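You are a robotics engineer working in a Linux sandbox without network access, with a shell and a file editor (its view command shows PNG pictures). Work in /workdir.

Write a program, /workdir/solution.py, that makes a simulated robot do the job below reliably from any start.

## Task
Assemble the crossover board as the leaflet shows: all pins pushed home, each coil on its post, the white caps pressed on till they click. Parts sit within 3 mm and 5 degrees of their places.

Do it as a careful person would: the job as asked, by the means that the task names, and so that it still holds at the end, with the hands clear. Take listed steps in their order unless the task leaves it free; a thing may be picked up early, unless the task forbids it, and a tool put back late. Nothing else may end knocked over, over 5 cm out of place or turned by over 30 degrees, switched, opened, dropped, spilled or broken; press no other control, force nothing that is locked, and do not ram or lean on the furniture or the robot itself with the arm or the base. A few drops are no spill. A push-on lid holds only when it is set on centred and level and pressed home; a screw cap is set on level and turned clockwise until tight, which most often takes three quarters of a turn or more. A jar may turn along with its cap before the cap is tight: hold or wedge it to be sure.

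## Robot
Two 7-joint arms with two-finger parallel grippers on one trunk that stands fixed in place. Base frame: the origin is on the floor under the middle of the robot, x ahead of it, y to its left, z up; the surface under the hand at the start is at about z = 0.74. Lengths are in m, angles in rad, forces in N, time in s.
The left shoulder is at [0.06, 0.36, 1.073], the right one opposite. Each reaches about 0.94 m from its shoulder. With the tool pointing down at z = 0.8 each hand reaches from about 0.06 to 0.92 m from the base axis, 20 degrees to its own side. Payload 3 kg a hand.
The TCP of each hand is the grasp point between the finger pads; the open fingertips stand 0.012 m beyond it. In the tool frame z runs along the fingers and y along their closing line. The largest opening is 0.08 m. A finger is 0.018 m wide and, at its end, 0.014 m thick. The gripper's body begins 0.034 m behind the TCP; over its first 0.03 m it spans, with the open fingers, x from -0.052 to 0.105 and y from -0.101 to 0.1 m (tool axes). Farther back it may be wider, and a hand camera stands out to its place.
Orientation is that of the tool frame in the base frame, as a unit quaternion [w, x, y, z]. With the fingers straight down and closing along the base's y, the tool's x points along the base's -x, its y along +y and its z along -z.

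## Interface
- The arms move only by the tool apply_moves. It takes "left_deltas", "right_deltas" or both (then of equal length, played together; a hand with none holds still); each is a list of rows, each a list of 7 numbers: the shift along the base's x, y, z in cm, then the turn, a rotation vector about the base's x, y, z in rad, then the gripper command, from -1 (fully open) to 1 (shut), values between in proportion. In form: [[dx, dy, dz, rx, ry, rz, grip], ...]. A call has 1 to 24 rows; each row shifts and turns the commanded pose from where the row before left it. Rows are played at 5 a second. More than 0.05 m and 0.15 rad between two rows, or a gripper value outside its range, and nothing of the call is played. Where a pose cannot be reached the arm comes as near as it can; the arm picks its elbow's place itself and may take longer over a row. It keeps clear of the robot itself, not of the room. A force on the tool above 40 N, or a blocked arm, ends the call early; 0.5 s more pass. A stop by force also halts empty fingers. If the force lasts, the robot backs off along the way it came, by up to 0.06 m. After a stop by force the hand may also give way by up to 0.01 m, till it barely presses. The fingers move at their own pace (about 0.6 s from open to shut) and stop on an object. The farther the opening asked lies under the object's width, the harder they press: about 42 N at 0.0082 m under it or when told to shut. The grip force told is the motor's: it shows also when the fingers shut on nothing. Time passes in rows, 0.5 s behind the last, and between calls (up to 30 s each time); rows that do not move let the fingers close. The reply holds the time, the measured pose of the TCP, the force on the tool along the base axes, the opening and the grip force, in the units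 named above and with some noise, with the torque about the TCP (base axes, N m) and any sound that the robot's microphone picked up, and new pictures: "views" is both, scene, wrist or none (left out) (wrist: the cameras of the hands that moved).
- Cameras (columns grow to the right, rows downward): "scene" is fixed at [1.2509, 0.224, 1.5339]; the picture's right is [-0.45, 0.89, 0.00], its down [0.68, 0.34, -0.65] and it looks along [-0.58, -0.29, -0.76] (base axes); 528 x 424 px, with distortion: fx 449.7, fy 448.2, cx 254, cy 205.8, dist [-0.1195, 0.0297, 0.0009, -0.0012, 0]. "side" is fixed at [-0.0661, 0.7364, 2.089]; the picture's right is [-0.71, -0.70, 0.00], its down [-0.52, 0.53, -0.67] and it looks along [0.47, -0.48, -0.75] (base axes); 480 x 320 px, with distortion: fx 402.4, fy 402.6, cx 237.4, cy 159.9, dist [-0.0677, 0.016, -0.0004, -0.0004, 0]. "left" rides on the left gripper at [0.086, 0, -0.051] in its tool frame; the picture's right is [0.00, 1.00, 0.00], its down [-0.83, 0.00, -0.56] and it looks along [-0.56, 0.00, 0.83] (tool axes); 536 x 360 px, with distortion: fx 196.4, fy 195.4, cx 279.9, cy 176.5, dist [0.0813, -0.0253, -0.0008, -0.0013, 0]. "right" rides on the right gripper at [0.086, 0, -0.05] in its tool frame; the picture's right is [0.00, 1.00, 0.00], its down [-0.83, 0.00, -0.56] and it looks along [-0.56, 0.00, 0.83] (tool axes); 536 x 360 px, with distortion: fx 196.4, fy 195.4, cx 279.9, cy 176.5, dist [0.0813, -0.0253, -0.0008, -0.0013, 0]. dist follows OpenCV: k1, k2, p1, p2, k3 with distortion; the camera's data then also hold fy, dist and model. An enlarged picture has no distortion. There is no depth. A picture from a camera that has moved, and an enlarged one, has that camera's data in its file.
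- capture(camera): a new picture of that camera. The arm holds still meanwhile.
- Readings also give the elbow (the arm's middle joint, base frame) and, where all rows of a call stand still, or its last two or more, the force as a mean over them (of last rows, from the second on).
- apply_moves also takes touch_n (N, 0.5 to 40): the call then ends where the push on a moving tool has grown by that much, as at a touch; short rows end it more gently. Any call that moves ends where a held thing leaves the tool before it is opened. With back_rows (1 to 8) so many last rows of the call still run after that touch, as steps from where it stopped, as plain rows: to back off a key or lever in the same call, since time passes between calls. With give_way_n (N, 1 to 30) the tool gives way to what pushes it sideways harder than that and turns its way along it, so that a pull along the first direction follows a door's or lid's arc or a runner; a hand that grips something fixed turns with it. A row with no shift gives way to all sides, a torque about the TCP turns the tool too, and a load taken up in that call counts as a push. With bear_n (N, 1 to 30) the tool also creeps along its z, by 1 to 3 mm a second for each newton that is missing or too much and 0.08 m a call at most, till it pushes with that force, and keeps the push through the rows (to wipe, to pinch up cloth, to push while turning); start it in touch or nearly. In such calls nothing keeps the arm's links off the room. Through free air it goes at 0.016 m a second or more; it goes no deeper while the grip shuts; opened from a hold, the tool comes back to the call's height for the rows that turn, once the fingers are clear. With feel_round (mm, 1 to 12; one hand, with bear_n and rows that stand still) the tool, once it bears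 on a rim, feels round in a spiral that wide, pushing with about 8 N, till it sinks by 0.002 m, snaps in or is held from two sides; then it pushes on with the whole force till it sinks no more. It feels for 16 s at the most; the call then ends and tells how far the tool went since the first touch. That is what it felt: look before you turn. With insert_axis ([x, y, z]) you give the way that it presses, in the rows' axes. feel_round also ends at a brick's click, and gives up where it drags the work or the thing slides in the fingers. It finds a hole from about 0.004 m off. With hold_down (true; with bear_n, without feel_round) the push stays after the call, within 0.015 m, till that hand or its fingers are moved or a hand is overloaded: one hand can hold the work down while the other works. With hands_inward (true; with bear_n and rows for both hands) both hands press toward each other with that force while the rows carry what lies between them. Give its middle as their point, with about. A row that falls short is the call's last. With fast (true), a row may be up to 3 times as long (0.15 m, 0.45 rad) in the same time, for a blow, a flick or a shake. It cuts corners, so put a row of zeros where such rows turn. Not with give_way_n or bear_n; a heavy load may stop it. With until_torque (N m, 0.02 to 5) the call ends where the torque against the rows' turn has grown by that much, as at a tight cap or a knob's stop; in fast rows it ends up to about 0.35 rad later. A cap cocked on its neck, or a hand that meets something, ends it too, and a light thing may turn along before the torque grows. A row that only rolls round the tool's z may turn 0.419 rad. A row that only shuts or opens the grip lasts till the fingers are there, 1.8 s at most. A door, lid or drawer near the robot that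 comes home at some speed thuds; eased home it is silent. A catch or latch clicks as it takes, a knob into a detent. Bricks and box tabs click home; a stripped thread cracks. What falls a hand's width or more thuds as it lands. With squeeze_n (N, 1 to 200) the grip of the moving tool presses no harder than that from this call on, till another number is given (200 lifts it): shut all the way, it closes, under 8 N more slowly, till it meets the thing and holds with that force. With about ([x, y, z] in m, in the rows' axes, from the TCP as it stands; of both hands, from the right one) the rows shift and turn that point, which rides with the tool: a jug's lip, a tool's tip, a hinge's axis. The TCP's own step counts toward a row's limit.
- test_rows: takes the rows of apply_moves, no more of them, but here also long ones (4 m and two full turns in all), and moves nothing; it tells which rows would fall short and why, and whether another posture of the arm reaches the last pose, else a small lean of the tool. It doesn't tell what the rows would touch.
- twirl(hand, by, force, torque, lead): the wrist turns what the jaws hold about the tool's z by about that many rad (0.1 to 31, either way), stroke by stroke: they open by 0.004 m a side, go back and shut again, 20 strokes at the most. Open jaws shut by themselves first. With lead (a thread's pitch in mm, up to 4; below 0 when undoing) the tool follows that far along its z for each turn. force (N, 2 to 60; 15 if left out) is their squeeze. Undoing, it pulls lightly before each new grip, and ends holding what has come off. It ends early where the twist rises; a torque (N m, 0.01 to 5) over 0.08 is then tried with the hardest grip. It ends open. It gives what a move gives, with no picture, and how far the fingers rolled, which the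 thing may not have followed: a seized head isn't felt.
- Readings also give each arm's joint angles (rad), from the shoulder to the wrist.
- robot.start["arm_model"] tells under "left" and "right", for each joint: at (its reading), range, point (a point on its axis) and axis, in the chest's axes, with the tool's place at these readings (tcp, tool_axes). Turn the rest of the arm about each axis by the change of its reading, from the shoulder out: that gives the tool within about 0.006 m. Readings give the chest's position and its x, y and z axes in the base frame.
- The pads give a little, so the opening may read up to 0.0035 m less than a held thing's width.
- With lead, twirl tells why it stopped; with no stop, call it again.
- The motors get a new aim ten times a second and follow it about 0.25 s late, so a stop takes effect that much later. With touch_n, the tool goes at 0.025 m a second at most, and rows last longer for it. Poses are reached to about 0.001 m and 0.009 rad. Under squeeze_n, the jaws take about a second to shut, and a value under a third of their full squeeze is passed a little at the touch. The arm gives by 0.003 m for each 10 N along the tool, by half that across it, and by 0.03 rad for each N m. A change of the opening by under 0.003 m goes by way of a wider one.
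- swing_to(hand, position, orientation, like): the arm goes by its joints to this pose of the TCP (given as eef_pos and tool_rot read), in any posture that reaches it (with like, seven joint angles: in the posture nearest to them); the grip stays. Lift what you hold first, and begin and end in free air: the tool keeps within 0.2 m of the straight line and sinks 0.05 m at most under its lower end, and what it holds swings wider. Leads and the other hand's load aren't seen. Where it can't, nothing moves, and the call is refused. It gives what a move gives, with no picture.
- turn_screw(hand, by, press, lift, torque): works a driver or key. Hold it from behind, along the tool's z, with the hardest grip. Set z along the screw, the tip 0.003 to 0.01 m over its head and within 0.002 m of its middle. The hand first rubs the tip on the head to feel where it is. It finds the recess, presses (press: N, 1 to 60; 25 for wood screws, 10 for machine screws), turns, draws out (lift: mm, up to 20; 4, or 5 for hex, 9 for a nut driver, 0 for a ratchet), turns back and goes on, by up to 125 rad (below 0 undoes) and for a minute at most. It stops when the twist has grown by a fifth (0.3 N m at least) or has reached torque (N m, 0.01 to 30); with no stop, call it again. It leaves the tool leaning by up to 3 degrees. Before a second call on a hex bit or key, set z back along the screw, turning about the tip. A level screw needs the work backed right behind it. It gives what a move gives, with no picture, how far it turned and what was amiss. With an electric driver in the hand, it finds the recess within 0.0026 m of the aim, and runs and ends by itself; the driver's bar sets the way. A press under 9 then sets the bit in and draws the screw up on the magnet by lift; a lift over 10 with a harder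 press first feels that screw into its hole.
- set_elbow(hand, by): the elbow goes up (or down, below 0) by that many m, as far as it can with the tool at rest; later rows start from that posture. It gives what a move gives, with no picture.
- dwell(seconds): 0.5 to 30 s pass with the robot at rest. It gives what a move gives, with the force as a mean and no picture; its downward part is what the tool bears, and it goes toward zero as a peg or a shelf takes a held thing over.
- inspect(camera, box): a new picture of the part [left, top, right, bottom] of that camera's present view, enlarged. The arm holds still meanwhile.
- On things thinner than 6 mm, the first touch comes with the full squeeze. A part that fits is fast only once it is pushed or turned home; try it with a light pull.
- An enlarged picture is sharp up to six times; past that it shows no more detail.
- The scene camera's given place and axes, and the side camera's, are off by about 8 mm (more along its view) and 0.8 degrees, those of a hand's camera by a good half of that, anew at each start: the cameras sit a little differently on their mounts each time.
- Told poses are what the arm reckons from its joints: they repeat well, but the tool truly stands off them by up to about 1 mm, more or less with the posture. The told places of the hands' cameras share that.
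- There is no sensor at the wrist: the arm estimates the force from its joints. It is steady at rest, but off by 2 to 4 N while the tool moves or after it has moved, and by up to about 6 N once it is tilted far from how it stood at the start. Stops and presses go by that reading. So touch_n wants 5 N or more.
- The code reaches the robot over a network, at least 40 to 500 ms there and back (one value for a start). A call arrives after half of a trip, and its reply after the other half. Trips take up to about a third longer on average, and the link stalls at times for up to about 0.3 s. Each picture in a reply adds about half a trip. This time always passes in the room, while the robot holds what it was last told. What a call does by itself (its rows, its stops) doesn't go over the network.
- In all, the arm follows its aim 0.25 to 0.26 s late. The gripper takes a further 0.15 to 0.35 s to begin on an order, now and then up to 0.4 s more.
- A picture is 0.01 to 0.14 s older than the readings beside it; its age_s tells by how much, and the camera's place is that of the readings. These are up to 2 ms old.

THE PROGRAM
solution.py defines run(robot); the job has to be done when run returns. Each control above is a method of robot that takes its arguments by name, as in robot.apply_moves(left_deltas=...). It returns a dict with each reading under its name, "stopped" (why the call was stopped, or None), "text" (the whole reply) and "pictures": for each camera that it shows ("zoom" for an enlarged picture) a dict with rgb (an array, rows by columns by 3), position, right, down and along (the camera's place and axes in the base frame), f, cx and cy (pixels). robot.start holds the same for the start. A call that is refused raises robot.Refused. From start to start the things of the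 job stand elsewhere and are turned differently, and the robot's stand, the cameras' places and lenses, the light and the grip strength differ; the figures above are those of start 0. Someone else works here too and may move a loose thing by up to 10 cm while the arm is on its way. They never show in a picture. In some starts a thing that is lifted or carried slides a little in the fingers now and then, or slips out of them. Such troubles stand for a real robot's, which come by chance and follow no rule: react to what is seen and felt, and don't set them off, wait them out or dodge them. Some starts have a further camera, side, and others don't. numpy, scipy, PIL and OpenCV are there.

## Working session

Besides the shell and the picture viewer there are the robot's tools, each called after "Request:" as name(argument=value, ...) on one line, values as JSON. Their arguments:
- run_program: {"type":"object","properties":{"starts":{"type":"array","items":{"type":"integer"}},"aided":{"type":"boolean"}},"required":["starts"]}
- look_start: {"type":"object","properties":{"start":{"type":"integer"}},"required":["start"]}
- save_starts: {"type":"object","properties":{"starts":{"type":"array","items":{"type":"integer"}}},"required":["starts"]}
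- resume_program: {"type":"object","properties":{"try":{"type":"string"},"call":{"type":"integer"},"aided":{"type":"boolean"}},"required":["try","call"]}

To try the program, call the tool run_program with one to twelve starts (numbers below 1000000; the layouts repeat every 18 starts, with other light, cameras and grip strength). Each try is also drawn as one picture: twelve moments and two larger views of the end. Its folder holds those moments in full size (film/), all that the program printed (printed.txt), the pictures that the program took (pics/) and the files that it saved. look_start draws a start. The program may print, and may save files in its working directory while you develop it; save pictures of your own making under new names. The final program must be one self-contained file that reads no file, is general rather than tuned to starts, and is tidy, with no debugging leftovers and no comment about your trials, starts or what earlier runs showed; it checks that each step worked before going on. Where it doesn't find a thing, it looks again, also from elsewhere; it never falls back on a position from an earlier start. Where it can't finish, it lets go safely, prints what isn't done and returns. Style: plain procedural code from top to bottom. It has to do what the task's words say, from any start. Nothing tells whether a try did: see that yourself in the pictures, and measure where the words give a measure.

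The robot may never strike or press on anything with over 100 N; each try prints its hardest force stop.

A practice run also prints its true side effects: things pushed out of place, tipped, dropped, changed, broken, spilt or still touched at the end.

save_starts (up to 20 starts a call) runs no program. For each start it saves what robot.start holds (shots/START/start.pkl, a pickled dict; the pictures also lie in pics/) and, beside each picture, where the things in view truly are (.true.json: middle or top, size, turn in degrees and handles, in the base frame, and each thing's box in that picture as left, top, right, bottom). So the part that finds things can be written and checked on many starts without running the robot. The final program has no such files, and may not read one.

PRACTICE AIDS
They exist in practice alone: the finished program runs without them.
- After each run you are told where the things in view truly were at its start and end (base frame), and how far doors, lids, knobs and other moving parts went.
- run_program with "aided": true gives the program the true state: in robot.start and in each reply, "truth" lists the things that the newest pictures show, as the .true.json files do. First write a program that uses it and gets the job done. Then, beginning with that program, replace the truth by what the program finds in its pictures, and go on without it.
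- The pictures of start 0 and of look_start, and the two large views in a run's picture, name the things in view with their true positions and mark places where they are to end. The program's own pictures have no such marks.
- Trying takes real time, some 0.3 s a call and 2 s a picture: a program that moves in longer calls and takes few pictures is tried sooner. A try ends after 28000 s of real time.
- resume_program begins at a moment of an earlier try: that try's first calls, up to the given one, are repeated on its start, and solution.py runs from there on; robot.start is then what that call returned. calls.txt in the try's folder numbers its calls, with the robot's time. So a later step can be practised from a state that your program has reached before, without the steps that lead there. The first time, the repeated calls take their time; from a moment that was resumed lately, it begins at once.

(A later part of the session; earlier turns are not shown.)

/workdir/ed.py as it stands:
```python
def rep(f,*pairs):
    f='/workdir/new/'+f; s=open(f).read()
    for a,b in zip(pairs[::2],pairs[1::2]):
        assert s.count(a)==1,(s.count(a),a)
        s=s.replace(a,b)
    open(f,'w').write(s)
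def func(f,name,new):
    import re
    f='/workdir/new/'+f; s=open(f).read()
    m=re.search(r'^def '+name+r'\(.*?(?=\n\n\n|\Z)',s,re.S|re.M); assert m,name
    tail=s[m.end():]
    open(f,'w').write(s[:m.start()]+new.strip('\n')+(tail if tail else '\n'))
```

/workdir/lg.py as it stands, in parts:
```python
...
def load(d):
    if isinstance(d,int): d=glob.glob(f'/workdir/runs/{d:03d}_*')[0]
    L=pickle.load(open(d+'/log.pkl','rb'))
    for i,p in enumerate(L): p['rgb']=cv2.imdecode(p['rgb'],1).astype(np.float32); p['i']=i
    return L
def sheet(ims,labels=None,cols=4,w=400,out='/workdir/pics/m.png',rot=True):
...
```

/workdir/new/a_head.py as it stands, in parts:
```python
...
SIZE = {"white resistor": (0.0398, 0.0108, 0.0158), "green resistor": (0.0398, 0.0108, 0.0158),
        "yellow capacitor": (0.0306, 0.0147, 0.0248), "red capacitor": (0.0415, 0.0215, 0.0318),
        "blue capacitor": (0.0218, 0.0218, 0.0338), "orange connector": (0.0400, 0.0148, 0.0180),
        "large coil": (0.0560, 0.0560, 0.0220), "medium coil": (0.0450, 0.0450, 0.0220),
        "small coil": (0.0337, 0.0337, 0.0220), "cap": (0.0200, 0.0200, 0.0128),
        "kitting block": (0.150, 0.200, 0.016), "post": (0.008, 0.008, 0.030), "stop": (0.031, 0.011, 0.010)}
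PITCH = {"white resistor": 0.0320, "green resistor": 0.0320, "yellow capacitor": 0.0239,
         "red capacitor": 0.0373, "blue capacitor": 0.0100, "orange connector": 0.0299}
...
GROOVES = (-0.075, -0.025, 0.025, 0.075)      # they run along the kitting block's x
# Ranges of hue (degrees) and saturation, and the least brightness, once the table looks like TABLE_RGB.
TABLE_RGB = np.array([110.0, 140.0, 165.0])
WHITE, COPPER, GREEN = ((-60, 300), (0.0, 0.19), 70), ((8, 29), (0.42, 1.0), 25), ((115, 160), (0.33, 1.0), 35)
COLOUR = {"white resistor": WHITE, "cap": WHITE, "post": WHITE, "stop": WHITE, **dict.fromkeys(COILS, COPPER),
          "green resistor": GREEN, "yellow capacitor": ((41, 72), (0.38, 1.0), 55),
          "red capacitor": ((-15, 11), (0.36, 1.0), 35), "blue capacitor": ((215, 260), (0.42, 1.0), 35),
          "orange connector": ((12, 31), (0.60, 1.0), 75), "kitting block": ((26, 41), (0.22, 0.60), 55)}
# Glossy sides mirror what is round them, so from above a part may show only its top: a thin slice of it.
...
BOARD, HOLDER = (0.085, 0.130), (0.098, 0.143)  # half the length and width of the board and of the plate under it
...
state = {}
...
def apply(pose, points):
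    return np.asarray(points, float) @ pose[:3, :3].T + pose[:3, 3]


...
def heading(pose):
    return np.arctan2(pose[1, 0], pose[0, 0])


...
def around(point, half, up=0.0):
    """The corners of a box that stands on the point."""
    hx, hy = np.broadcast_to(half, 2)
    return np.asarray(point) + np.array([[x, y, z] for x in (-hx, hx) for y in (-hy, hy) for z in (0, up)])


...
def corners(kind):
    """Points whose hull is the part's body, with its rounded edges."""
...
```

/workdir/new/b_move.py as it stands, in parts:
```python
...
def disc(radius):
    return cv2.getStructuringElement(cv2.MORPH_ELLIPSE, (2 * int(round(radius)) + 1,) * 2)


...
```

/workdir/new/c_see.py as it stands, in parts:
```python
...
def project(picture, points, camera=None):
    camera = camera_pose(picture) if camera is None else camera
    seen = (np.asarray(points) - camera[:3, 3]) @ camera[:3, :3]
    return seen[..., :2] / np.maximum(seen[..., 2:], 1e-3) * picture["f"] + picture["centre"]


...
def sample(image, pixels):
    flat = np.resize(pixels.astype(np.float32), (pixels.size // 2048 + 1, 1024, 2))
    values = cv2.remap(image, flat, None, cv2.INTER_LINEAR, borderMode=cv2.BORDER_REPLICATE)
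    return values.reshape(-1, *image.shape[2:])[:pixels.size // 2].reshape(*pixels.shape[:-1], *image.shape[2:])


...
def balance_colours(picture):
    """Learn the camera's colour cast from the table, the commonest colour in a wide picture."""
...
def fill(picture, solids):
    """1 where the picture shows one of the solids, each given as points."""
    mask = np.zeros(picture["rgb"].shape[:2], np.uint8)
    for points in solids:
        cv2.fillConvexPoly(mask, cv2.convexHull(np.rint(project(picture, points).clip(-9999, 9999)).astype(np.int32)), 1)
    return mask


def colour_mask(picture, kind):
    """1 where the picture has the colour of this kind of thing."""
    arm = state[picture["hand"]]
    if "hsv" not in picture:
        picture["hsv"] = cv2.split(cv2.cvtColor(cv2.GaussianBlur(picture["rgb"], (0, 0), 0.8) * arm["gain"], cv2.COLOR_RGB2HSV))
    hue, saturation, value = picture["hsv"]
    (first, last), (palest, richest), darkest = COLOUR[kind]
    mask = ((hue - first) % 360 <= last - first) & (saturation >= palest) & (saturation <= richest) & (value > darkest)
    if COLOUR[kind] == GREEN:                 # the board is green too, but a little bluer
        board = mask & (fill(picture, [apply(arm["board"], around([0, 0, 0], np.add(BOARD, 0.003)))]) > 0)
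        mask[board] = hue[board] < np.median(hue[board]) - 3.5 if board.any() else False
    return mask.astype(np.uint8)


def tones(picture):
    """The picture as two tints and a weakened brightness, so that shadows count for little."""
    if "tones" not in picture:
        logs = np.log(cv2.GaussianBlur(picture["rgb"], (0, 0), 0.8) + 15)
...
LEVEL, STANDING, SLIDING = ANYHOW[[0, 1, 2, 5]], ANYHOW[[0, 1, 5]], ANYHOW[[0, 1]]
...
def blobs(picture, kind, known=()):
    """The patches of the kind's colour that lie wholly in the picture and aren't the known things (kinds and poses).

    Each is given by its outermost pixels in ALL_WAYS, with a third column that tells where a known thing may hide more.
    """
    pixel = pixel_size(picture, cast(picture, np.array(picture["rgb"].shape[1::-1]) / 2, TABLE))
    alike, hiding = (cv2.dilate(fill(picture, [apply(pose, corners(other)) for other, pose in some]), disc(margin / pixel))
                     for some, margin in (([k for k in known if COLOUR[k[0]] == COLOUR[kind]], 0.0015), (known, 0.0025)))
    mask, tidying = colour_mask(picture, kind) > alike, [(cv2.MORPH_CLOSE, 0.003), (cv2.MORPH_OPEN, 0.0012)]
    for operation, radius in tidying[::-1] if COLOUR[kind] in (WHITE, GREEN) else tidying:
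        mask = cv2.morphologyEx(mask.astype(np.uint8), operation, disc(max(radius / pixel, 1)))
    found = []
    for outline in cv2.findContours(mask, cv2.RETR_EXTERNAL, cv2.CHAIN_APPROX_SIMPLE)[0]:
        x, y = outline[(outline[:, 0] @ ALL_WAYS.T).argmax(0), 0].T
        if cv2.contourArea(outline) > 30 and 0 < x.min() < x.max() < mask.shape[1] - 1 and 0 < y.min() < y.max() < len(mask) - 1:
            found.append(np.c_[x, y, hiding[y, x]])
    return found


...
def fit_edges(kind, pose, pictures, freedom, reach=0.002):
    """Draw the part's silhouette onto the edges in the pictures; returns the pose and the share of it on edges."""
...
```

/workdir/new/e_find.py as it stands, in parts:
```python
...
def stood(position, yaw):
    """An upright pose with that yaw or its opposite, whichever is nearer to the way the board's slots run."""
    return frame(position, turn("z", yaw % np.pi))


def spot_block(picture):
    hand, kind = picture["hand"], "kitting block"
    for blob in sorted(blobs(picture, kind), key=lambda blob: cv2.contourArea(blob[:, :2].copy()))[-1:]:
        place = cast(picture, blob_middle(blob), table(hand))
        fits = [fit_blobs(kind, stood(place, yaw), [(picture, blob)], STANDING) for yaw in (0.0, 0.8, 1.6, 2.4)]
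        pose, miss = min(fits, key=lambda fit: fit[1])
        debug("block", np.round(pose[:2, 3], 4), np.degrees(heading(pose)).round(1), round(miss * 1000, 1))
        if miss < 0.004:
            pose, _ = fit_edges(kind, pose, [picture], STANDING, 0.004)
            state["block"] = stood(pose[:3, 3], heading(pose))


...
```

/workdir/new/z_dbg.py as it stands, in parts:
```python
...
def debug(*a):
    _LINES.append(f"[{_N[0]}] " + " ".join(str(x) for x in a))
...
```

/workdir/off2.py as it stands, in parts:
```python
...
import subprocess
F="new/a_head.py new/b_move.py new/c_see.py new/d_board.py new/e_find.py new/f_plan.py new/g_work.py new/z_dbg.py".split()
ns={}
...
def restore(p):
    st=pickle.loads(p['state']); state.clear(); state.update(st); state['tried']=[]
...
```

View /workdir/pics/m.png

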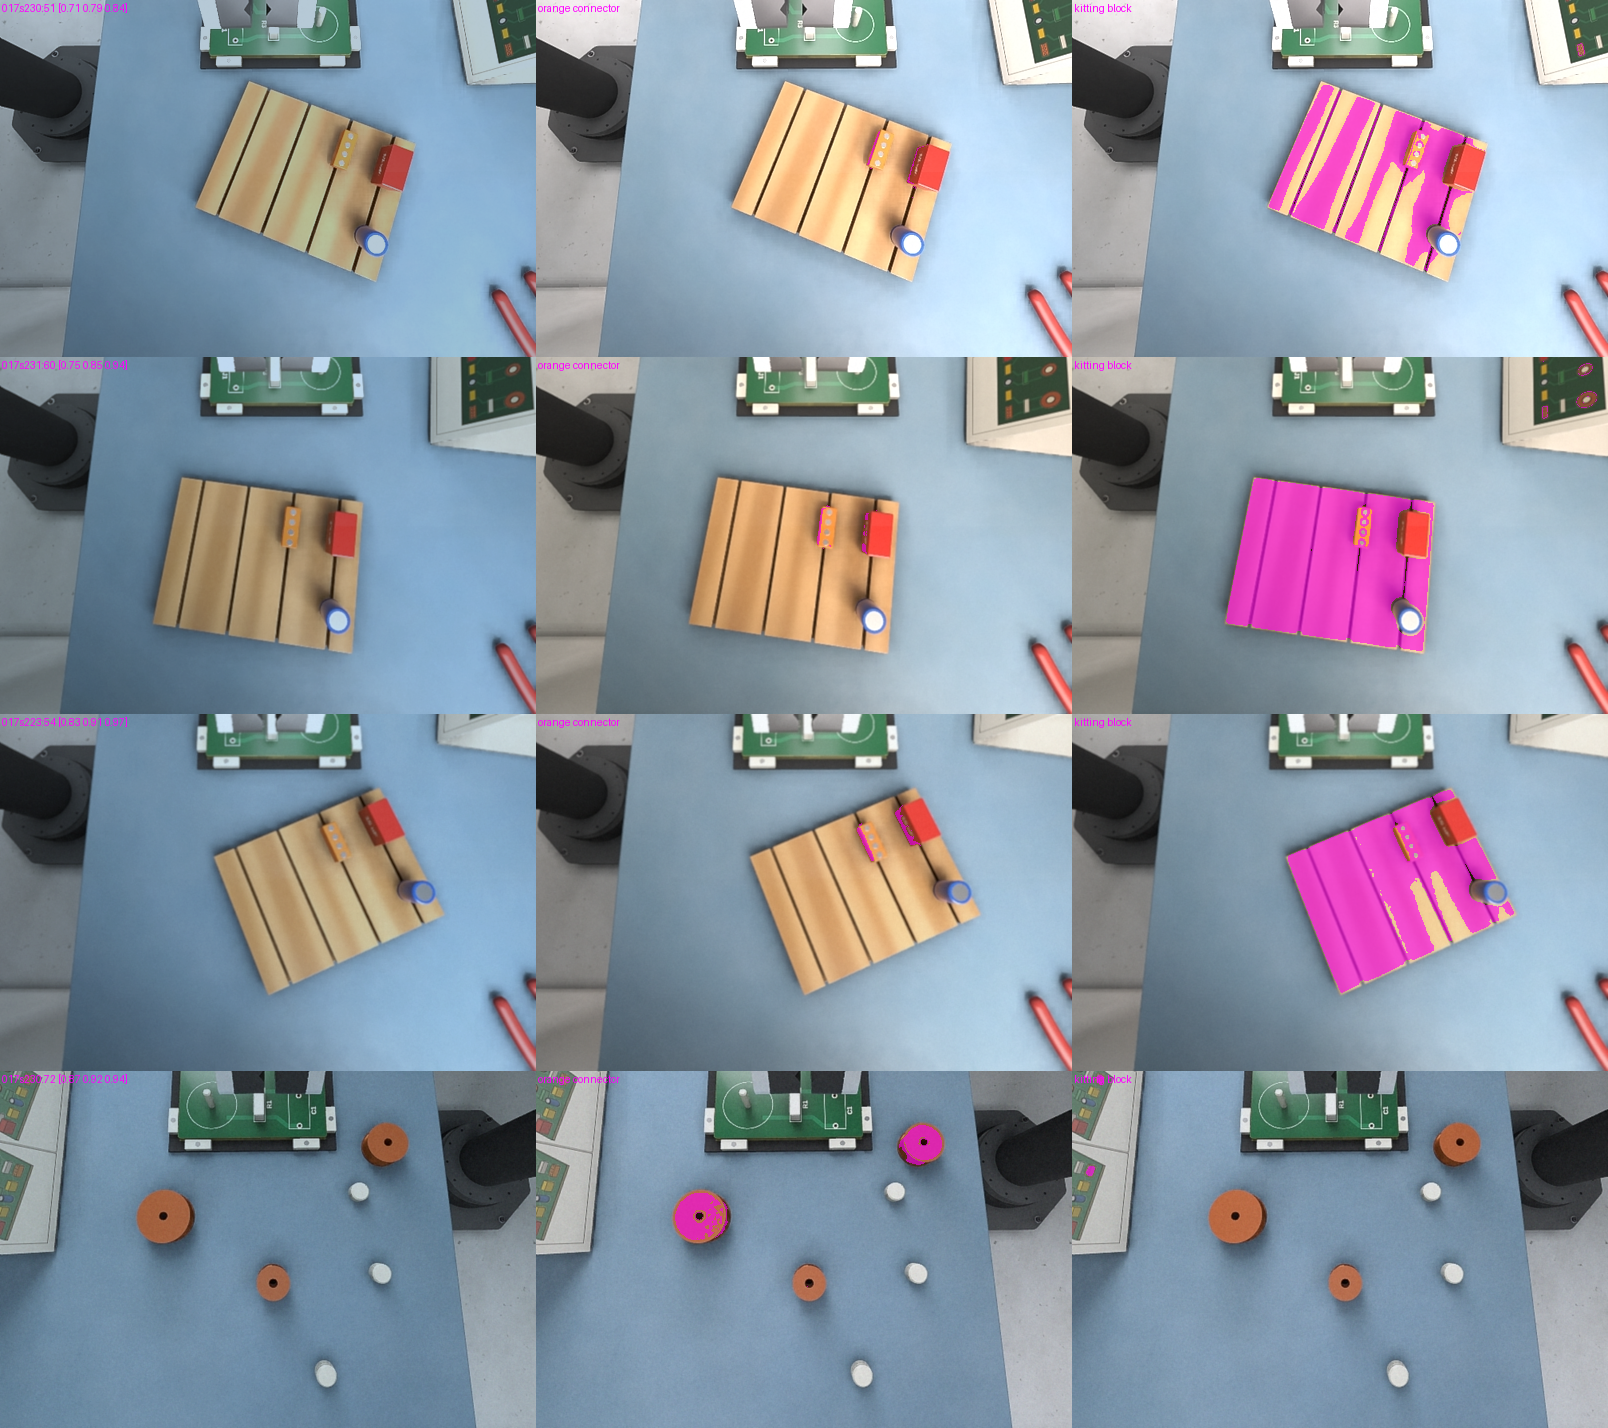

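```bash
cd /workdir && cat > t22.py <<'E'
# colour statistics of top faces in the first right survey of each run
from off2 import *
import sys
D=[]
for d in sorted(glob.glob('runs/01[3-9]_*')+glob.glob('runs/02*_*')):
    L=lg.load(d); S=[p for p in L if p['tag']=='survey' and p['hand']=='right']
    if not S or not S[0]['truth']: continue
    p=S[0]; restore(p); balance_colours(p); g=state['right']['gain']; rgb=cv2.GaussianBlur(p['rgb'],(0,0),0.8); row={'d':d[5:],'gain':g}
    for t in p['truth']:
        k=t['name']
        if k not in ('orange connector','yellow capacitor','red capacitor','kitting block','green resistor','white resistor'): continue
        pose=stood([*t['centre'][:2],t['foot_top_z'][1]],np.radians(t['yaw'])); l,w,_=SIZE[k]
        if k=='kitting block': pts=[[x,y,0] for x in np.arange(-0.07,0.071,0.005) for y in (-0.092,-0.088,-0.055,-0.05,-0.005,0,0.045)]
        else: pts=[[x,y,0] for x in np.linspace(-l/2+0.003,l/2-0.003,12) for y in ((-0.005,0.005) if k[0]=='o' else (-w/2+0.003,0,w/2-0.003))]
        row[k]=sample(rgb,project(p,apply(pose,pts)))
    D.append(row)
pickle.dump(D,open('/tmp/col.pkl','wb'))
def hsv(x): return cv2.cvtColor(x[None].astype(np.float32),cv2.COLOR_RGB2HSV)[0]
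for r in sorted(D,key=lambda r:r['gain'].mean()):
    s=f"{r['d'][:3]}s{r['d'][9:]} {r['gain'].round(2)}"
    for k in ('orange connector','kitting block','yellow capacitor','red capacitor'):
        if k not in r: continue
        h=hsv(r[k]*r['gain']); h[:,0]=(h[:,0]+60)%360-60; q=np.percentile(h,[10,90],axis=0)
        s+=f" |{k[0]} h{q[0,0]:.0f}-{q[1,0]:.0f} s{q[0,1]*100:.0f}-{q[1,1]*100:.0f} c{(r[k][:,0]>250).mean()*100:.0f}"
    print(s)
E
python3 t22.py
```

```text
Traceback (most recent call last):
  File "/workdir/t22.py", line 6, in <module>
    L=lg.load(d); S=[p for p in L if p['tag']=='survey' and p['hand']=='right']
  File "/workdir/lg.py", line 5, in load
    L=pickle.load(open(d+'/log.pkl','rb'))
                  ~~~~^^^^^^^^^^^^^^^^^^^
FileNotFoundError: [Errno 2] No such file or directory: 'runs/014_start202/log.pkl'
```

```bash
cd /workdir && sed -i "s#^for d in sorted(glob.glob('runs/01\[3-9\]_\*')+glob.glob('runs/02\*_\*')):#for d in sorted(f[:-8] for f in glob.glob('runs/01[3-9]_*/log.pkl')+glob.glob('runs/02*_*/log.pkl')):#" t22.py && python3 t22.py
```

```text
017s222 [0.68 0.73 0.79] |o h29-30 s67-73 c29 |k h30-35 s37-45 c0 |y h54-56 s80-83 c100 |r h1-2 s69-71 c61
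017s225 [0.69 0.77 0.81] |o h30-32 s53-59 c0 |k h26-37 s31-44 c0 |y h61-62 s57-60 c6 |r h1-2 s60-64 c0
017s230 [0.71 0.79 0.84] |o h36-37 s56-60 c100 |k h28-39 s31-42 c23 |y h69-70 s55-61 c100 |r h1-2 s62-68 c61
017s224 [0.75 0.8  0.84] |o h31-32 s59-66 c33 |k h29-35 s34-43 c4 |y h57-59 s66-74 c97 |r h1-1 s64-66 c83
016s215 [0.74 0.8  0.86] |o h28-30 s67-75 c0 |k h31-36 s36-46 c0 |y h54-56 s65-70 c0 |r h2-3 s69-70 c0
016s202 [0.75 0.82 0.9 ] |o h31-32 s60-66 c88 |k h31-35 s33-43 c8 |y h64-67 s57-61 c100 |r h1-2 s67-69 c53
017s231 [0.75 0.85 0.94] |o h29-30 s62-70 c25 |k h28-36 s33-45 c0 |y h56-58 s62-67 c100 |r h1-3 s67-71 c0
013s204 [0.77 0.85 0.94] |o h27-28 s65-73 c0 |k h31-36 s36-45 c0 |y h52-53 s80-82 c0 |r h1-2 s67-69 c0
016s213 [0.81 0.88 0.96] |o h29-30 s63-72 c0 |k h30-36 s35-46 c0 |y h53-55 s67-70 c0 |r h2-3 s68-73 c0
013s202 [0.81 0.89 0.97] |o h28-29 s60-68 c12 |k h15-35 s33-44 c0 |y h57-59 s58-62 c100 |r h1-2 s67-69 c0
013s200 [0.81 0.9  0.96] |o h28-29 s69-76 c0 |k h27-35 s35-45 c0 |y h52-53 s75-82 c0 |r h1-2 s68-71 c0
016s214 [0.81 0.86 1.02] |o h28-29 s67-74 c0 |k h24-35 s35-46 c0 |y h51-52 s72-75 c28 |r h1-3 s68-72 c0
013s201 [0.87 0.9  0.92] |o h25-27 s65-76 c0 |k h22-33 s38-47 c0 |y h50-50 s77-83 c0 |r h1-2 s69-72 c0
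017s223 [0.83 0.91 0.97] |o h30-32 s54-59 c0 |k h31-37 s35-49 c0 |y h66-68 s48-51 c0 |r h1-2 s67-69 c0
013s209 [0.89 0.92 0.96] |o h28-28 s65-71 c21 |k h29-34 s37-47 c0 |y h55-58 s64-68 c100 |r h1-2 s70-72 c0
016s200 [0.85 0.94 0.99] |o h29-30 s67-77 c0 |k h28-36 s36-46 c0 |y h52-53 s68-83 c0 |r h1-2 s68-72 c0
017s228 [0.86 0.95 1.04] |o h29-30 s59-65 c0 |k h25-36 s35-47 c0 |y h56-57 s62-65 c0 |r h2-3 s67-69 c0
017s220 [0.89 0.97 1.  ] |o h27-28 s68-72 c0 |k h15-34 s35-49 c0 |y h52-53 s70-73 c100 |r h1-2 s68-70 c0
013s207 [0.89 0.97 1.02] |o h27-28 s67-72 c0 |k h25-35 s37-45 c0 |y h53-53 s80-82 c0 |r h1-2 s65-68 c0
016s217 [0.92 0.96 1.02] |o h27-28 s72-75 c0 |k h23-35 s38-53 c0 |y h51-52 s77-80 c0 |r h1-2 s69-71 c0
013s208 [0.93 0.98 0.99] |o h26-27 s64-72 c0 |k h28-35 s38-45 c0 |y h50-52 s70-82 c0 |r h1-4 s64-68 c0
017s227 [0.97 1.01 1.01] |o h26-28 s60-72 c0 |k h19-34 s37-46 c0 |y h53-54 s67-70 c0 |r h1-2 s70-72 c0
013s206 [0.9  1.03 1.1 ] |o h28-29 s60-70 c0 |k h28-36 s36-50 c0 |y h52-53 s72-79 c0 |r h1-3 s66-68 c0
013s205 [0.97 1.01 1.06] |o h28-29 s67-72 c0 |k h30-34 s38-51 c0 |y h54-55 s67-71 c0 |r h1-2 s70-73 c0
016s216 [0.96 1.02 1.1 ] |o h29-30 s66-74 c0 |k h28-35 s36-50 c0 |y h54-56 s59-65 c0 |r h1-2 s70-75 c0
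017s229 [0.93 1.04 1.12] |o h29-30 s66-72 c0 |k h29-35 s35-51 c0 |y h56-57 s60-64 c0 |r h1-2 s68-74 c0
017s226 [0.92 1.03 1.15] |o h25-27 s63-73 c0 |k h20-33 s38-48 c0 |y h50-50 s80-83 c0 |r h1-2 s64-69 c0
017s221 [0.97 1.04 1.12] |o h28-29 s61-66 c0 |k h25-34 s37-47 c0 |y h58-60 s55-60 c0 |r h0-2 s67-73 c0
016s210 [0.97 1.06 1.11] |o h26-28 s67-74 c0 |k h28-35 s38-47 c0 |y h51-52 s76-80 c0 |r h1-3 s70-71 c0
016s211 [0.99 1.07 1.14] |o h28-30 s67-72 c0 |k h30-35 s36-52 c0 |y h54-54 s62-68 c0 |r h-0-2 s66-74 c0
013s203 [0.96 1.09 1.2 ] |o h28-29 s61-70 c0 |k h28-34 s39-53 c0 |y h55-56 s62-67 c0 |r h-1-3 s60-74 c0
016s212 [1.08 1.14 1.2 ] |o h27-28 s65-74 c0 |k h24-35 s38-47 c0 |y h51-51 s77-80 c0 |r h2-3 s71-75 c0
```

```bash
cd /workdir && cat > t23.py <<'E'
from off2 import *
O=[];K=[]
for d in sorted(f[:-8] for f in glob.glob('runs/01[3-9]_*/log.pkl')):
    for p in lg.load(d):
        if p['hand']!='right' or p['tag'] not in('survey','scout','examine','pick') or not p['truth'] or p['i']%2: continue
        restore(p)
        if 'gain' not in state['right'] or 'block' not in state or len(state['done'])>7: continue
        colour_mask(p,'cap'); hsv=np.dstack(p['hsv']); solids=[]; om=None
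        for t in p['truth']:
            k=t['name']
            if k in PITCH:
                solids.append(around(np.r_[t['centre'][:2],0.75],0.026,0.045))
                if k[0]=='o' and t['tilt']<3:
                    pose=stood([*t['centre'][:2],t['foot_top_z'][1]],np.radians(t['yaw']))
                    px=project(p,apply(pose,[[x,y,0] for x in np.linspace(-0.016,0.016,10) for y in (-0.0053,0.0053)]))
                    if (px>0).all() and (px<[535,350]).all(): O.append(np.median(sample(hsv,px),axis=0))
        m=fill(p,[apply(state['block'],around([0,0,0.016],(0.07,0.095)))])>fill(p,solids)
        m[-60:]=0
        if m.sum()>500: K.append(hsv[m][::max(m.sum()//300,1)])
O=np.array(O);K=np.vstack(K); pickle.dump((O,K),open('/tmp/ok.pkl','wb'))
im=np.full((520,1040,3),255,np.uint8)
for A,c,r in((K,(0,0,255),0),(O,(255,0,0),2)):
    for h,s,v in A:
        cv2.circle(im,(int(v*2),int(510-s*500)),r,c,-1); cv2.circle(im,(520+int(((h+20)%360)*6),int(510-s*500)),r,c,-1)
for s in (0.4,0.5,0.6,0.7): cv2.line(im,(0,int(510-s*500)),(1040,int(510-s*500)),(0,0,0)); cv2.putText(im,str(s),(0,int(508-s*500)),0,0.4,(0,0,0))
for v in (100,150,200): cv2.line(im,(2*v,0),(2*v,520),(0,0,0))
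for h in (10,20,30,40,50): cv2.line(im,(520+(h+20)*6,0),(520+(h+20)*6,520),(0,0,0))
cv2.imwrite('pics/m.png',im[...,::-1]); print(len(O),len(K))
E
python3 t23.py
```

```text
185 148324
```

View /workdir/pics/m.png

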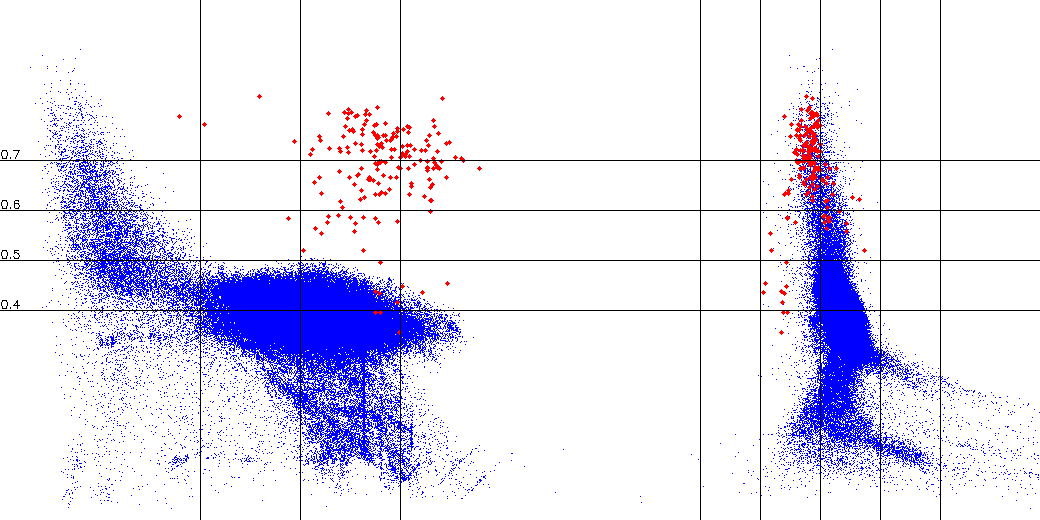

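```bash
cd /workdir && python3 - <<'E'
from ed import *
rep('a_head.py','''# Ranges of hue (degrees) and saturation, and the least brightness, once the table looks like TABLE_RGB.''','''# A colour is one or more ranges: least and most hue (degrees), least and most saturation, least brightness.
# They hold once the picture is balanced so that the table looks like TABLE_RGB.''',
'''WHITE, COPPER, GREEN = ((-60, 300), (0.0, 0.19), 70), ((8, 29), (0.42, 1.0), 25), ((115, 160), (0.33, 1.0), 35)''',
'''WHITE, COPPER, GREEN = [(-60, 300, 0.0, 0.19, 70)], [(8, 29, 0.42, 1.0, 25)], [(115, 160, 0.33, 1.0, 35)]''',
'''          "green resistor": GREEN, "yellow capacitor": ((41, 72), (0.38, 1.0), 55),
          "red capacitor": ((-15, 11), (0.36, 1.0), 35), "blue capacitor": ((215, 260), (0.42, 1.0), 35),
          "orange connector": ((12, 31), (0.60, 1.0), 75), "kitting block": ((26, 41), (0.22, 0.60), 55)}''',
'''          "green resistor": GREEN, "yellow capacitor": [(42, 85, 0.38, 1.0, 55)],
          "red capacitor": [(-15, 11, 0.36, 1.0, 35)], "blue capacitor": [(215, 260, 0.42, 1.0, 35)],
          "orange connector": [(12, 31, 0.60, 1.0, 75), (12, 41, 0.51, 1.0, 115), (12, 25, 0.33, 1.0, 130)],
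          "kitting block": [(26, 41, 0.22, 0.60, 55), (41, 75, 0.15, 0.38, 130)]}''')
func('c_see.py','colour_mask','''
def colour_mask(picture, kind):
    """1 where the picture has the colour of this kind of thing."""
    arm = state[picture["hand"]]
    if "hsv" not in picture:
        balanced = cv2.GaussianBlur(picture["rgb"], (0, 0), 0.8) * arm["gain"]
        picture["hsv"] = cv2.split(cv2.cvtColor(balanced, cv2.COLOR_RGB2HSV))
    if kind not in picture:
        hue, saturation, value = picture["hsv"]
        mask = np.any([((hue - first) % 360 <= last - first) & (saturation >= palest) & (saturation <= richest)
                       & (value > darkest) for first, last, palest, richest, darkest in COLOUR[kind]], axis=0)
        if COLOUR[kind] == GREEN:             # the board is green too, but a little bluer
            board = mask & (fill(picture, [apply(arm["board"], around([0, 0, 0], np.add(BOARD, 0.003)))]) > 0)
            mask[board] = hue[board] < np.median(hue[board]) - 3.5 if board.any() else False
        picture[kind] = mask.astype(np.uint8)
    return picture[kind]
''')
rep('c_see.py','''    alike, hiding = (cv2.dilate(fill(picture, [apply(pose, corners(other)) for other, pose in some]), disc(margin / pixel))
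                     for some, margin in (([k for k in known if COLOUR[k[0]] == COLOUR[kind]], 0.0015), (known, 0.0025)))
    mask, tidying = colour_mask(picture, kind) > alike, [(cv2.MORPH_CLOSE, 0.003), (cv2.MORPH_OPEN, 0.0012)]
''','''    mask, hiding = colour_mask(picture, kind), np.zeros(picture["rgb"].shape[:2], np.uint8)
    for other, pose in known:
        shape = cv2.dilate(fill(picture, [apply(pose, corners(other))]), disc(0.0015 / pixel))
        mask, hiding = mask > (shape & colour_mask(picture, other)), hiding | shape
    hiding, tidying = cv2.dilate(hiding, disc(0.001 / pixel + 1)), [(cv2.MORPH_CLOSE, 0.003), (cv2.MORPH_OPEN, 0.0012)]
''')
rep('e_find.py','''        if miss < 0.004:
            pose, _ = fit_edges(kind, pose, [picture], STANDING, 0.004)
            state["block"] = stood(pose[:3, 3], heading(pose))
''','''        pose, share = fit_edges(kind, pose, [picture], STANDING, 0.006)
        debug("blockfit", np.round(pose[:2, 3], 4), np.degrees(heading(pose)).round(1), round(share, 2))
        if miss < 0.008 and share > 0.4:
            state["block"] = stood(pose[:3, 3], heading(pose))
''')
E
cat > t24.py <<'E'
from off2 import *
import re
R=[]
for d in sorted(f[:-8] for f in glob.glob('runs/01[3-9]_*/log.pkl')):
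    r=[]
    for p in lg.load(d):
        if p['hand']!='right' or p['tag']!='survey' or not p['truth']: continue
        restore(p); state.pop('block',None)
        if 'gain' not in state['right']: balance_colours(p)
        t=[t for t in p['truth'] if t['name']=='kitting block']
        ns['_LINES'].clear(); spot_block(p); l=ns['_LINES']
        if 'block' not in state: print(d,p['i'],l); continue
        e=apply(np.linalg.inv(state['block']),t[0]['centre'])[:2]*1000
        r.append([*e,(np.degrees(heading(state['block']))-t[0]['yaw']+90)%180-90,float(l[0].split()[-1]),float(l[1].split()[-1])])
    r=np.array(r); print(d[5:],len(r),'mean',r[:,:3].mean(0).round(1),'ptp',np.ptp(r[:,:3],axis=0).round(1),'miss',r[:,3].max(),'share',r[:,4].min())
E
python3 t24.py
```

```text
013_start200 8 mean [-2.1 -0.2  0.1] ptp [0.3 0.8 0.1] miss 2.1 share 0.97
013_start201 8 mean [ 0.2 -0.3 -0.4] ptp [0.1 0.4 0. ] miss 1.8 share 0.99
013_start202 8 mean [-1.   0.1 -0.7] ptp [1.  0.6 0.3] miss 2.0 share 0.96
013_start203 8 mean [-0.4 -1.4  0.6] ptp [0.6 0.7 0.1] miss 2.0 share 0.9
013_start204 8 mean [-0.3 -0.3  0.1] ptp [0.4 0.8 0.1] miss 2.2 share 0.97
013_start205 8 mean [-0.6 -0.3 -0.3] ptp [0.2 0.4 0.1] miss 1.8 share 0.96
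013_start206 8 mean [-0.4  1.5 -0.2] ptp [0.3 1.1 0.1] miss 2.1 share 0.99
013_start207 8 mean [-0.1 -0.7  0.3] ptp [0.5 0.5 0.1] miss 1.9 share 0.99
013_start208 8 mean [-1.3 -2.1 -0.7] ptp [0.5 0.9 0.1] miss 2.2 share 0.99
013_start209 8 mean [ 0.1 -0.   0.2] ptp [0.4 0.4 0.1] miss 1.8 share 0.96
016_start200 4 mean [-3.1 -0.5 -0.4] ptp [0.1 0.3 0.1] miss 2.2 share 0.97
016_start202 8 mean [-2.  -0.3 -0.4] ptp [0.4 0.7 0.1] miss 2.2 share 0.96
016_start210 8 mean [-0.9 -0.7  0.1] ptp [0.6 0.6 0.6] miss 1.9 share 0.97
016_start211 3 mean [-0.9 -0.9  0.2] ptp [0.4 0.5 0.1] miss 1.9 share 0.94
016_start212 8 mean [ 0.9  0.5 -0.8] ptp [0.7 0.5 0.2] miss 1.7 share 0.96
016_start213 8 mean [-1.5  0.7  0.4] ptp [0.5 0.5 0.1] miss 2.0 share 0.97
016_start214 3 mean [ 0.2 -0.1  0.6] ptp [0.2 0.6 0.1] miss 1.8 share 0.97
016_start215 6 mean [-0.9  0.4 -0.4] ptp [0.3 0.6 0. ] miss 2.1 share 0.98
016_start216 3 mean [-1.5  0.1  0.6] ptp [0.1 0.2 0. ] miss 2.0 share 0.94
016_start217 8 mean [-1.6 -0.1  0. ] ptp [0.3 0.4 0.1] miss 1.9 share 0.98
017_start220 8 mean [ 0.3 -0.2 -0.1] ptp [0.6 1.4 0.4] miss 1.9 share 0.96
017_start221 8 mean [ 0.1 -0.6 -0.4] ptp [0.8 1.2 0.9] miss 2.0 share 0.92
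017_start222 8 mean [-0.1 -0.4  0.4] ptp [1.  0.4 0.2] miss 1.7 share 0.99
017_start223 8 mean [-1.1 -0.4 -0.2] ptp [0.2 0.3 0. ] miss 2.4 share 0.96
017_start224 9 mean [-0.8 -1.1 -0.6] ptp [0.8 1.  0.1] miss 2.2 share 0.97
017_start225 9 mean [ 0.4  0.3 -0.5] ptp [1.  1.2 0.4] miss 2.3 share 0.98
017_start226 8 mean [-0.2  0.4 -0.2] ptp [1.1 0.7 0.3] miss 1.9 share 0.99
017_start227 9 mean [ 0.  -0.2 -0.7] ptp [0.6 0.8 0.3] miss 2.0 share 0.96
017_start228 8 mean [-1.2 -0.1  0.1] ptp [1.2 0.9 0.6] miss 2.1 share 0.94
017_start229 8 mean [-1.6 -0.4  0.5] ptp [0.6 0.5 0.3] miss 2.1 share 0.96
017_start230 9 mean [-0.5 -1.5  0.1] ptp [0.3 0.7 0.4] miss 2.4 share 0.96
017_start231 8 mean [-1.1 -0.5  0.3] ptp [0.4 1.1 0.5] miss 2.1 share 0.96
```

```bash
cd /workdir && sed -i 's/if miss < 0.008 and share > 0.4:/if miss < 0.008 and share > 0.6:/' new/e_find.py && cat > tr.sh <<'E'
#!/bin/bash
# tr.sh run start from to
awk -v a=$3 -v b=$4 '{n=$2; if($1!=".") {n=$1; gsub(/[\[\]]/,"",n)}; if(n+0>=a && n+0<=b) print}' runs/$1_start$2/trace.txt | sed 's/  */ /g; s/w=[0-9]* //' | cut -c1-${5:-260}
E
chmod +x tr.sh; g(){ grep -v '^   \.' runs/017_start$1/trace.txt | sed -n "/STEP $2/,/STEP $3/p" | grep -v 'seen\|ends\|holes\|test_rows\|near' | sed 's/  */ /g; s/white resistor//; s/yellow capacitor//; s/blue capacitor//' | cut -c1-170 | sed -n "$4"; }; g 224 R1 R2 '8,42p'; echo; g 225 C4 J1 '5,30p'; echo;  g 220 C3 C1 '9,32p'
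```

```text
[103] plan lyin x right  [ 0.6 -0.292 0.771] tw-0.22 lean-0 roll0 -> [ 0.597 -0.029 0.755] tw-1.08 lean-0 roll-0 tilt90 [1.1]
[111] hold p21 [ 0. -0.3 0.7] 0.0deg q0.82 gap0.0392 err=[0.5 0.1 1.6] true yaw -119.0 tilt 90
[114] touch 0.5 False
[132] examined p23  [ 0.5994 -0.0289 0.7462] z [-0.86 0.5 -0. ] x [0.5 0.86 0. ] q0.99 err=[-0.6 0.4 1.2] true yaw -119.0 tilt 90
[133] plan stan x right  [ 0.592 -0.024 0.758] tw2.05 lean-54 roll0 -> [ 0.607 -0.316 0.775] tw-0.18 lean30 roll-0 tilt6 [4.2]
[163] hold p27 [0. 0.7 0.1] 0.0deg q0.83 gap0.0392 err=[0.9 0. 0.7] true yaw 84.0 tilt 6
[166] touch 7.5 False
[167] felt [0.1 1.1 6.5] False
[170] hold p28 [-0. -0.5 -0.1] 0.0deg q0.71 gap0.0392 err=[-0.2 0.8 0.7] true yaw 84.0 tilt 2
[174] touch 6.6 False
[175] felt [-1.3 -0.7 5.5] False
[178] hold p29 [0. 0. 1.7] 0.0deg q0.66 gap0.0392 err=[-1.7 0.7 1.6] true yaw 84.0 tilt 8
[180] touch 7.2 False
[181] felt [-5.7 -5. -6.8] False
[201] examined p31  [ 0.6124 -0.3211 0.7622] z [-0.99 0.1 -0. ] x [0.1 0.99 0. ] q0.98 err=[-0.2 0.5 1.2] true yaw 85.0 tilt 90
[202] plan lyin x right  [ 0.612 -0.321 0.771] tw-0.17 lean-0 roll-0 -> [ 0.6 -0.03 0.755] tw-1.07 lean-0 roll-0 tilt90 [0.8]
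[210] hold p35 [ 0. -0.5 0.4] 0.0deg q0.91 gap0.0392 err=[-0.4 0.2 0.7] true yaw 61.0 tilt 91
[212] touch 0.3 False
[229] examined p37  [ 0.5995 -0.0292 0.7462] z [-0.87 0.5 -0. ] x [0.5 0.87 0. ] q0.97 err=[-0.5 0. 1.2] true yaw 61.0 tilt 90
[234] plan stan x right  [ 0.592 -0.025 0.758] tw2.06 lean-48 roll0 -> [ 0.616 -0.236 0.777] tw-0.32 lean31 roll0 tilt11 [4.4, 4.5]
[272] hold p41 [ 0. -0.1 -0.6] 0.0deg q0.83 gap0.0388 err=[0.7 0.2 1. ] true yaw -95.0 tilt 12
[274] touch 6.2 False
[275] felt [0.7 2.3 5.9] False
[278] hold p42 [0. 0. 0.1] 0.0deg q0.82 gap0.0388 err=[ 0.7 -0.1 1.3] true yaw -95.0 tilt 14
[280] touch 6.1 False
[281] felt [2.1 0.2 6.1] False
[284] hold p43 [0. 0.1 0.2] 0.0deg q0.81 gap0.0388 err=[1.3 0.1 1.6] true yaw -95.0 tilt 14
[286] touch 6.4 False
[287] felt [0.6 0.8 6.2] False
[304] hold p44 [ 0. -0.8 3.1] 0.0deg q0.83 gap0.0388 err=[0.3 1.4 3.8] true yaw 61.0 tilt 93
[306] touch 2.8 False
[333] examined p46  [ 0.5985 -0.0299 0.7462] z [-0.87 0.49 -0. ] x [0.49 0.87 0. ] q0.98 err=[-0.4 0.4 1.2] true yaw 61.0 tilt 90
[338] plan stan x left  [ 0.591 -0.025 0.758] tw-0.11 lean24 roll0 -> [ 0.617 -0.236 0.775] tw2.42 lean-55 roll0 tilt11 [4.7, 4.5]
[364] hold p50 [0. 0.1 0.7] 0.0deg q0.24 gap0.0388 err=[-0.1 -0.1 1.4] true yaw -95.0 tilt 11
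[367] touch 7.3 False

[184] examined p29  [ 0.589 -0.1485 0.7473] z [ 0.7 -0.71 0. ] x [0.71 0.7 0. ] q0.91 err=[ 0.5 -0. 0.3] true yaw 45.0 tilt 90
[185] plan stan x right  [ 0.593 -0.153 0.757] tw1.98 lean24 roll0 -> [ 0.622 -0.213 0.777] tw-0.26 lean-55 roll0 tilt11 [3.3]
[209] hold p33 [ 0. -0.4 0.9] 0.0deg q0.73 gap0.0304 err=[-0.7 -0.6 -0.4] true yaw -90.0 tilt 11
[211] touch 5.7 False
[212] felt [-0.4 1.4 5.7] False
[215] hold p34 [-0. -0.6 -3.7] 0.0deg q0.60 gap0.0304 err=[-0.4 -1. -3.6] true yaw -91.0 tilt 11
[217] touch 2.0 False
[218] felt [1.3 2. 1.9] False
[238] examined p36  [ 0.5952 -0.2077 0.7633] z [-1. -0.02 -0. ] x [-0.02 1. 0. ] q0.95 err=[ 0.7 -0.6 0.3] true yaw -88.0 tilt 90
[254] plan stan x right  [ 0.589 -0.208 0.773] tw-0.26 lean30 roll0 -> [ 0.622 -0.253 0.777] tw-0.19 lean-49 roll0 tilt11 [3.2]
[270] hold p40 [ 0. 1.4 -10.3] 0.0deg q0.81 gap0.0304 err=[ -0.1 1.1 -11.5] true yaw -90.0 tilt 11
[272] touch -6.0 False
[292] examined p42  [ 0.5934 -0.2579 0.7633] z [-1. -0.08 -0. ] x [-0.08 1. 0. ] q0.93 err=[-0.1 -0.6 0.3] true yaw -85.0 tilt 90
[308] plan stan x right  [ 0.587 -0.258 0.773] tw-0.11 lean30 roll-0 -> [ 0.622 -0.213 0.777] tw-0.26 lean-49 roll-0 tilt11 [3.2]
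[328] hold p46 [ 0. -0.2 2.2] 0.0deg q0.98 gap0.0304 err=[0.4 0. 0.4] true yaw -90.0 tilt 12
[331] touch 6.9 False
[332] felt [0.1 0.8 6.4] False
[335] hold p47 [ 0. -0.1 0.3] 0.0deg q0.98 gap0.0304 err=[ 0.4 -0.5 0.6] true yaw -90.0 tilt 11
[339] touch 7.0 False
[340] felt [0.2 1.7 6.8] False
[343] hold p48 [ 0. -1.9 -12.8] 0.0deg q0.82 gap0.0304 err=[ -0.4 -2.7 -11.3] true yaw -90.0 tilt 12
[346] touch -5.9 False
[366] examined p50  [ 0.5915 -0.214 0.7633] z [-1. 0.02 -0. ] x [0.02 1. 0. ] q0.94 err=[-0. -0.1 0.3] true yaw -91.0 tilt 90
[379] plan stan x right  [ 0.582 -0.214 0.773] tw-0.29 lean30 roll0 -> [ 0.622 -0.253 0.78 ] tw-0.19 lean-49 roll-0 tilt11 [3.8]
[401] hold p54 [ 0. -0.4 1.9] 0.0deg q0.97 gap0.0304 err=[-0. -1. 0.4] true yaw -90.0 tilt 12
[403] touch 6.3 False

[425] examined p63  [ 0.5993 -0.0297 0.751 ] z [-0.35 -0.94 -0. ] x [-0.47 0.18 -0.87] q0.95 err=[-0.5 -0.4 -0. ] true yaw -21.0 tilt 90
[430] plan stan y right  [ 0.599 -0.03 0.757] tw0.66 lean30 roll0 -> [ 0.688 -0.283 0.775] tw-0.91 lean-54 roll0 tilt6 [3.1, 3.7]
[465] hold p67 [-0. -0.5 2.5] 0.0deg q0.93 gap0.021 err=[-0.2 0.1 2.3] true yaw -124.0 tilt 6
[468] touch 8.1 False
[469] felt [0.7 1.1 8.1] False
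[472] hold p68 [-0. 0.1 -0.1] 0.0deg q1.00 gap0.021 err=[-0.8 -0.4 2.7] true yaw -121.0 tilt 6
[475] touch 8.2 False
[476] felt [0.6 1.5 8.2] False
[479] hold p69 [0. 0.1 0.3] 0.0deg q0.96 gap0.021 err=[-0.4 0.3 2.9] true yaw -132.0 tilt 6
[484] touch 8.6 False
[485] felt [1.5 1.3 8.5] False
[489] hold p70 [-0. -0. -1.] 0.0deg q1.00 gap0.021 err=[ 0.1 -0.4 1.1] true yaw -115.0 tilt 6
[492] touch 7.8 False
[493] felt [1.9 0.7 7.7] False
[497] hold p71 [-0. 0. 0.4] 0.0deg q1.00 gap0.021 err=[ 0.1 -0.6 1.9] true yaw -137.0 tilt 6
[499] touch 8.1 False
[500] felt [1.5 0.7 7.8] False
[524] hold p72 [0. 0.1 0.7] 0.0deg q0.98 gap0.021 err=[-1.1 -2.1 0.6] true yaw -21.0 tilt 91
[529] touch 0.9 False
[549] examined p74  [ 0.6008 -0.0277 0.751 ] z [-0.36 -0.93 -0. ] x [-0.47 0.18 -0.87] q0.97 err=[ 0. -0.4 -0. ] true yaw -21.0 tilt 90
[554] plan stan y right  [ 0.601 -0.028 0.757] tw0.66 lean24 roll0 -> [ 0.687 -0.281 0.776] tw-0.91 lean-55 roll-0 tilt11 [3.1, 3.7]
[583] hold p78 [-0. -0.6 1.1] 0.0deg q0.92 gap0.021 err=[-0.4 -0.2 0.9] true yaw -123.0 tilt 11
[585] touch 5.6 False
[586] felt [0.2 0.6 5.7] False
```

```bash
cd /workdir && ./tr.sh 017 225 210 218 600; ./tr.sh 017 224 274 275 600; ./tr.sh 017 226 120 200 600 | grep -B1 -A1 bear_n | head -4; python3 - <<'E'
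from off2 import *
ims=[];lab=[]
for r,ii in (('017_start225',(33,35,46,47)),('017_start224',(27,30,41,43)),('017_start220',(67,69,78,81))):
    L=lg.load('runs/'+r)
    for i in ii:
        p=L[i]; restore(p); im=p['rgb'].copy()
        for y in GROOVES:
            a,b=project(p,apply(state['block'],[[-0.075,y,0.016],[0.075,y,0.016]])); cv2.line(im,tuple(a.clip(-9999,9999).astype(int).tolist()),tuple(b.clip(-9999,9999).astype(int).tolist()),(255,0,255),1)
        ims.append(im); lab.append(f"{r} {i} {p['tag']}")
lg.sheet(ims,lab,4,400)
E
```

```text
 . 210 t=281.1 r n=13 {'touch_n': 8} [0.6222, -0.2127, 0.7842] F=[-0.6, 0.4, 0.9] gap=0.0304 elb=-0.27 q6=1.98 
 . 211 t=282.4 r n=10 {'touch_n': 6} [0.6229, -0.2125, 0.7815] F=[0.2, 0.2, 0.3] gap=0.0304 elb=-0.27 q6=1.98 stopped in row 4 (right hand): the force on the tool changed by as much as was asked; the commanded pose now lies on the row's line, as far along as the tool got
[211] touch 5.7 False
 . 212 t=299.7 r n=3 {'bear_n': 12, 'feel_round': 4, 'insert_axis': [0, 0, -1]} [0.6219, -0.2114, 0.7815] F=[-3.9, -3.0, 9.2] gap=0.0304 elb=-0.27 q6=1.99 the right tool went since the first touch: [-0.0008, 0.0012, 0.0]
[212] felt [-0.4 1.4 5.7] False
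 . 213 t=301.3 r n=5 [0.6223, -0.2105, 0.8362] F=[-1.6, -0.4, 0.1] gap=0.0304 elb=-0.27 q6=2.04 
 . 214 t=302.6 r n=3 [0.6224, -0.2129, 0.838] F=[-1.9, -0.1, -1.6] gap=0.0304 elb=-0.27 q6=2.02 
 . 215 picture 34 deliver
[215] hold p34 [-0. -0.6 -3.7] 0.0deg q0.60 gap0.0304 err=[-0.4 -1. -3.6] true yaw -91.0 tilt 11
 . 216 t=305.8 r n=12 {'touch_n': 8} [0.6226, -0.2122, 0.7876] F=[-2.1, 0.8, -0.5] gap=0.0304 elb=-0.27 q6=1.98 
 . 217 t=307.3 r n=10 {'touch_n': 6} [0.623, -0.2119, 0.7816] F=[-1.0, -0.9, 0.3] gap=0.0304 elb=-0.27 q6=1.97 stopped in row 4 (right hand): the force on the tool changed by as much as was asked; the commanded pose now lies on the row's line, as far along as the tool got
[217] touch 2.0 False
 . 218 t=324.7 r n=3 {'bear_n': 12, 'feel_round': 4, 'insert_axis': [0, 0, -1]} [0.6236, -0.2101, 0.7815] F=[-0.2, -0.5, 5.9] gap=0.0304 elb=-0.27 q6=1.98 the right tool went since the first touch: [0.0008, 0.0016, 0.0]
[218] felt [1.3 2. 1.9] False
 . 274 t=458.4 r n=10 {'touch_n': 6} [0.6164, -0.2355, 0.7834] F=[-0.4, -2.0, 0.6] gap=0.0388 elb=-0.23 q6=-0.33 stopped in row 3 (right hand): the force on the tool changed by as much as was asked; the commanded pose now lies on the row's line, as far along as the tool got
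[274] touch 6.2 False
 . 275 t=475.6 r n=3 {'bear_n': 12, 'feel_round': 4, 'insert_axis': [0, 0, -1]} [0.6171, -0.2337, 0.7831] F=[-2.8, 0.7, 8.6] gap=0.0388 elb=-0.23 q6=-0.32 the right tool went since the first touch: [0.0005, 0.0018, -0.0002]
[275] felt [0.7 2.3 5.9] False
[179] touch 0.2 False
 . 180 t=245.2 r n=3 {'bear_n': 12, 'feel_round': 4, 'insert_axis': [0, 0, -1]} [0.6095, -0.3148, 0.7742] F=[3.0, -0.6, 8.5] gap=0.0389 elb=-0.33 q6=-0.45 the right tool went since the first touch: [-0.0007, 0.0, -0.0009]
[180] felt [-1.1 -0.1 -0.9] False
```

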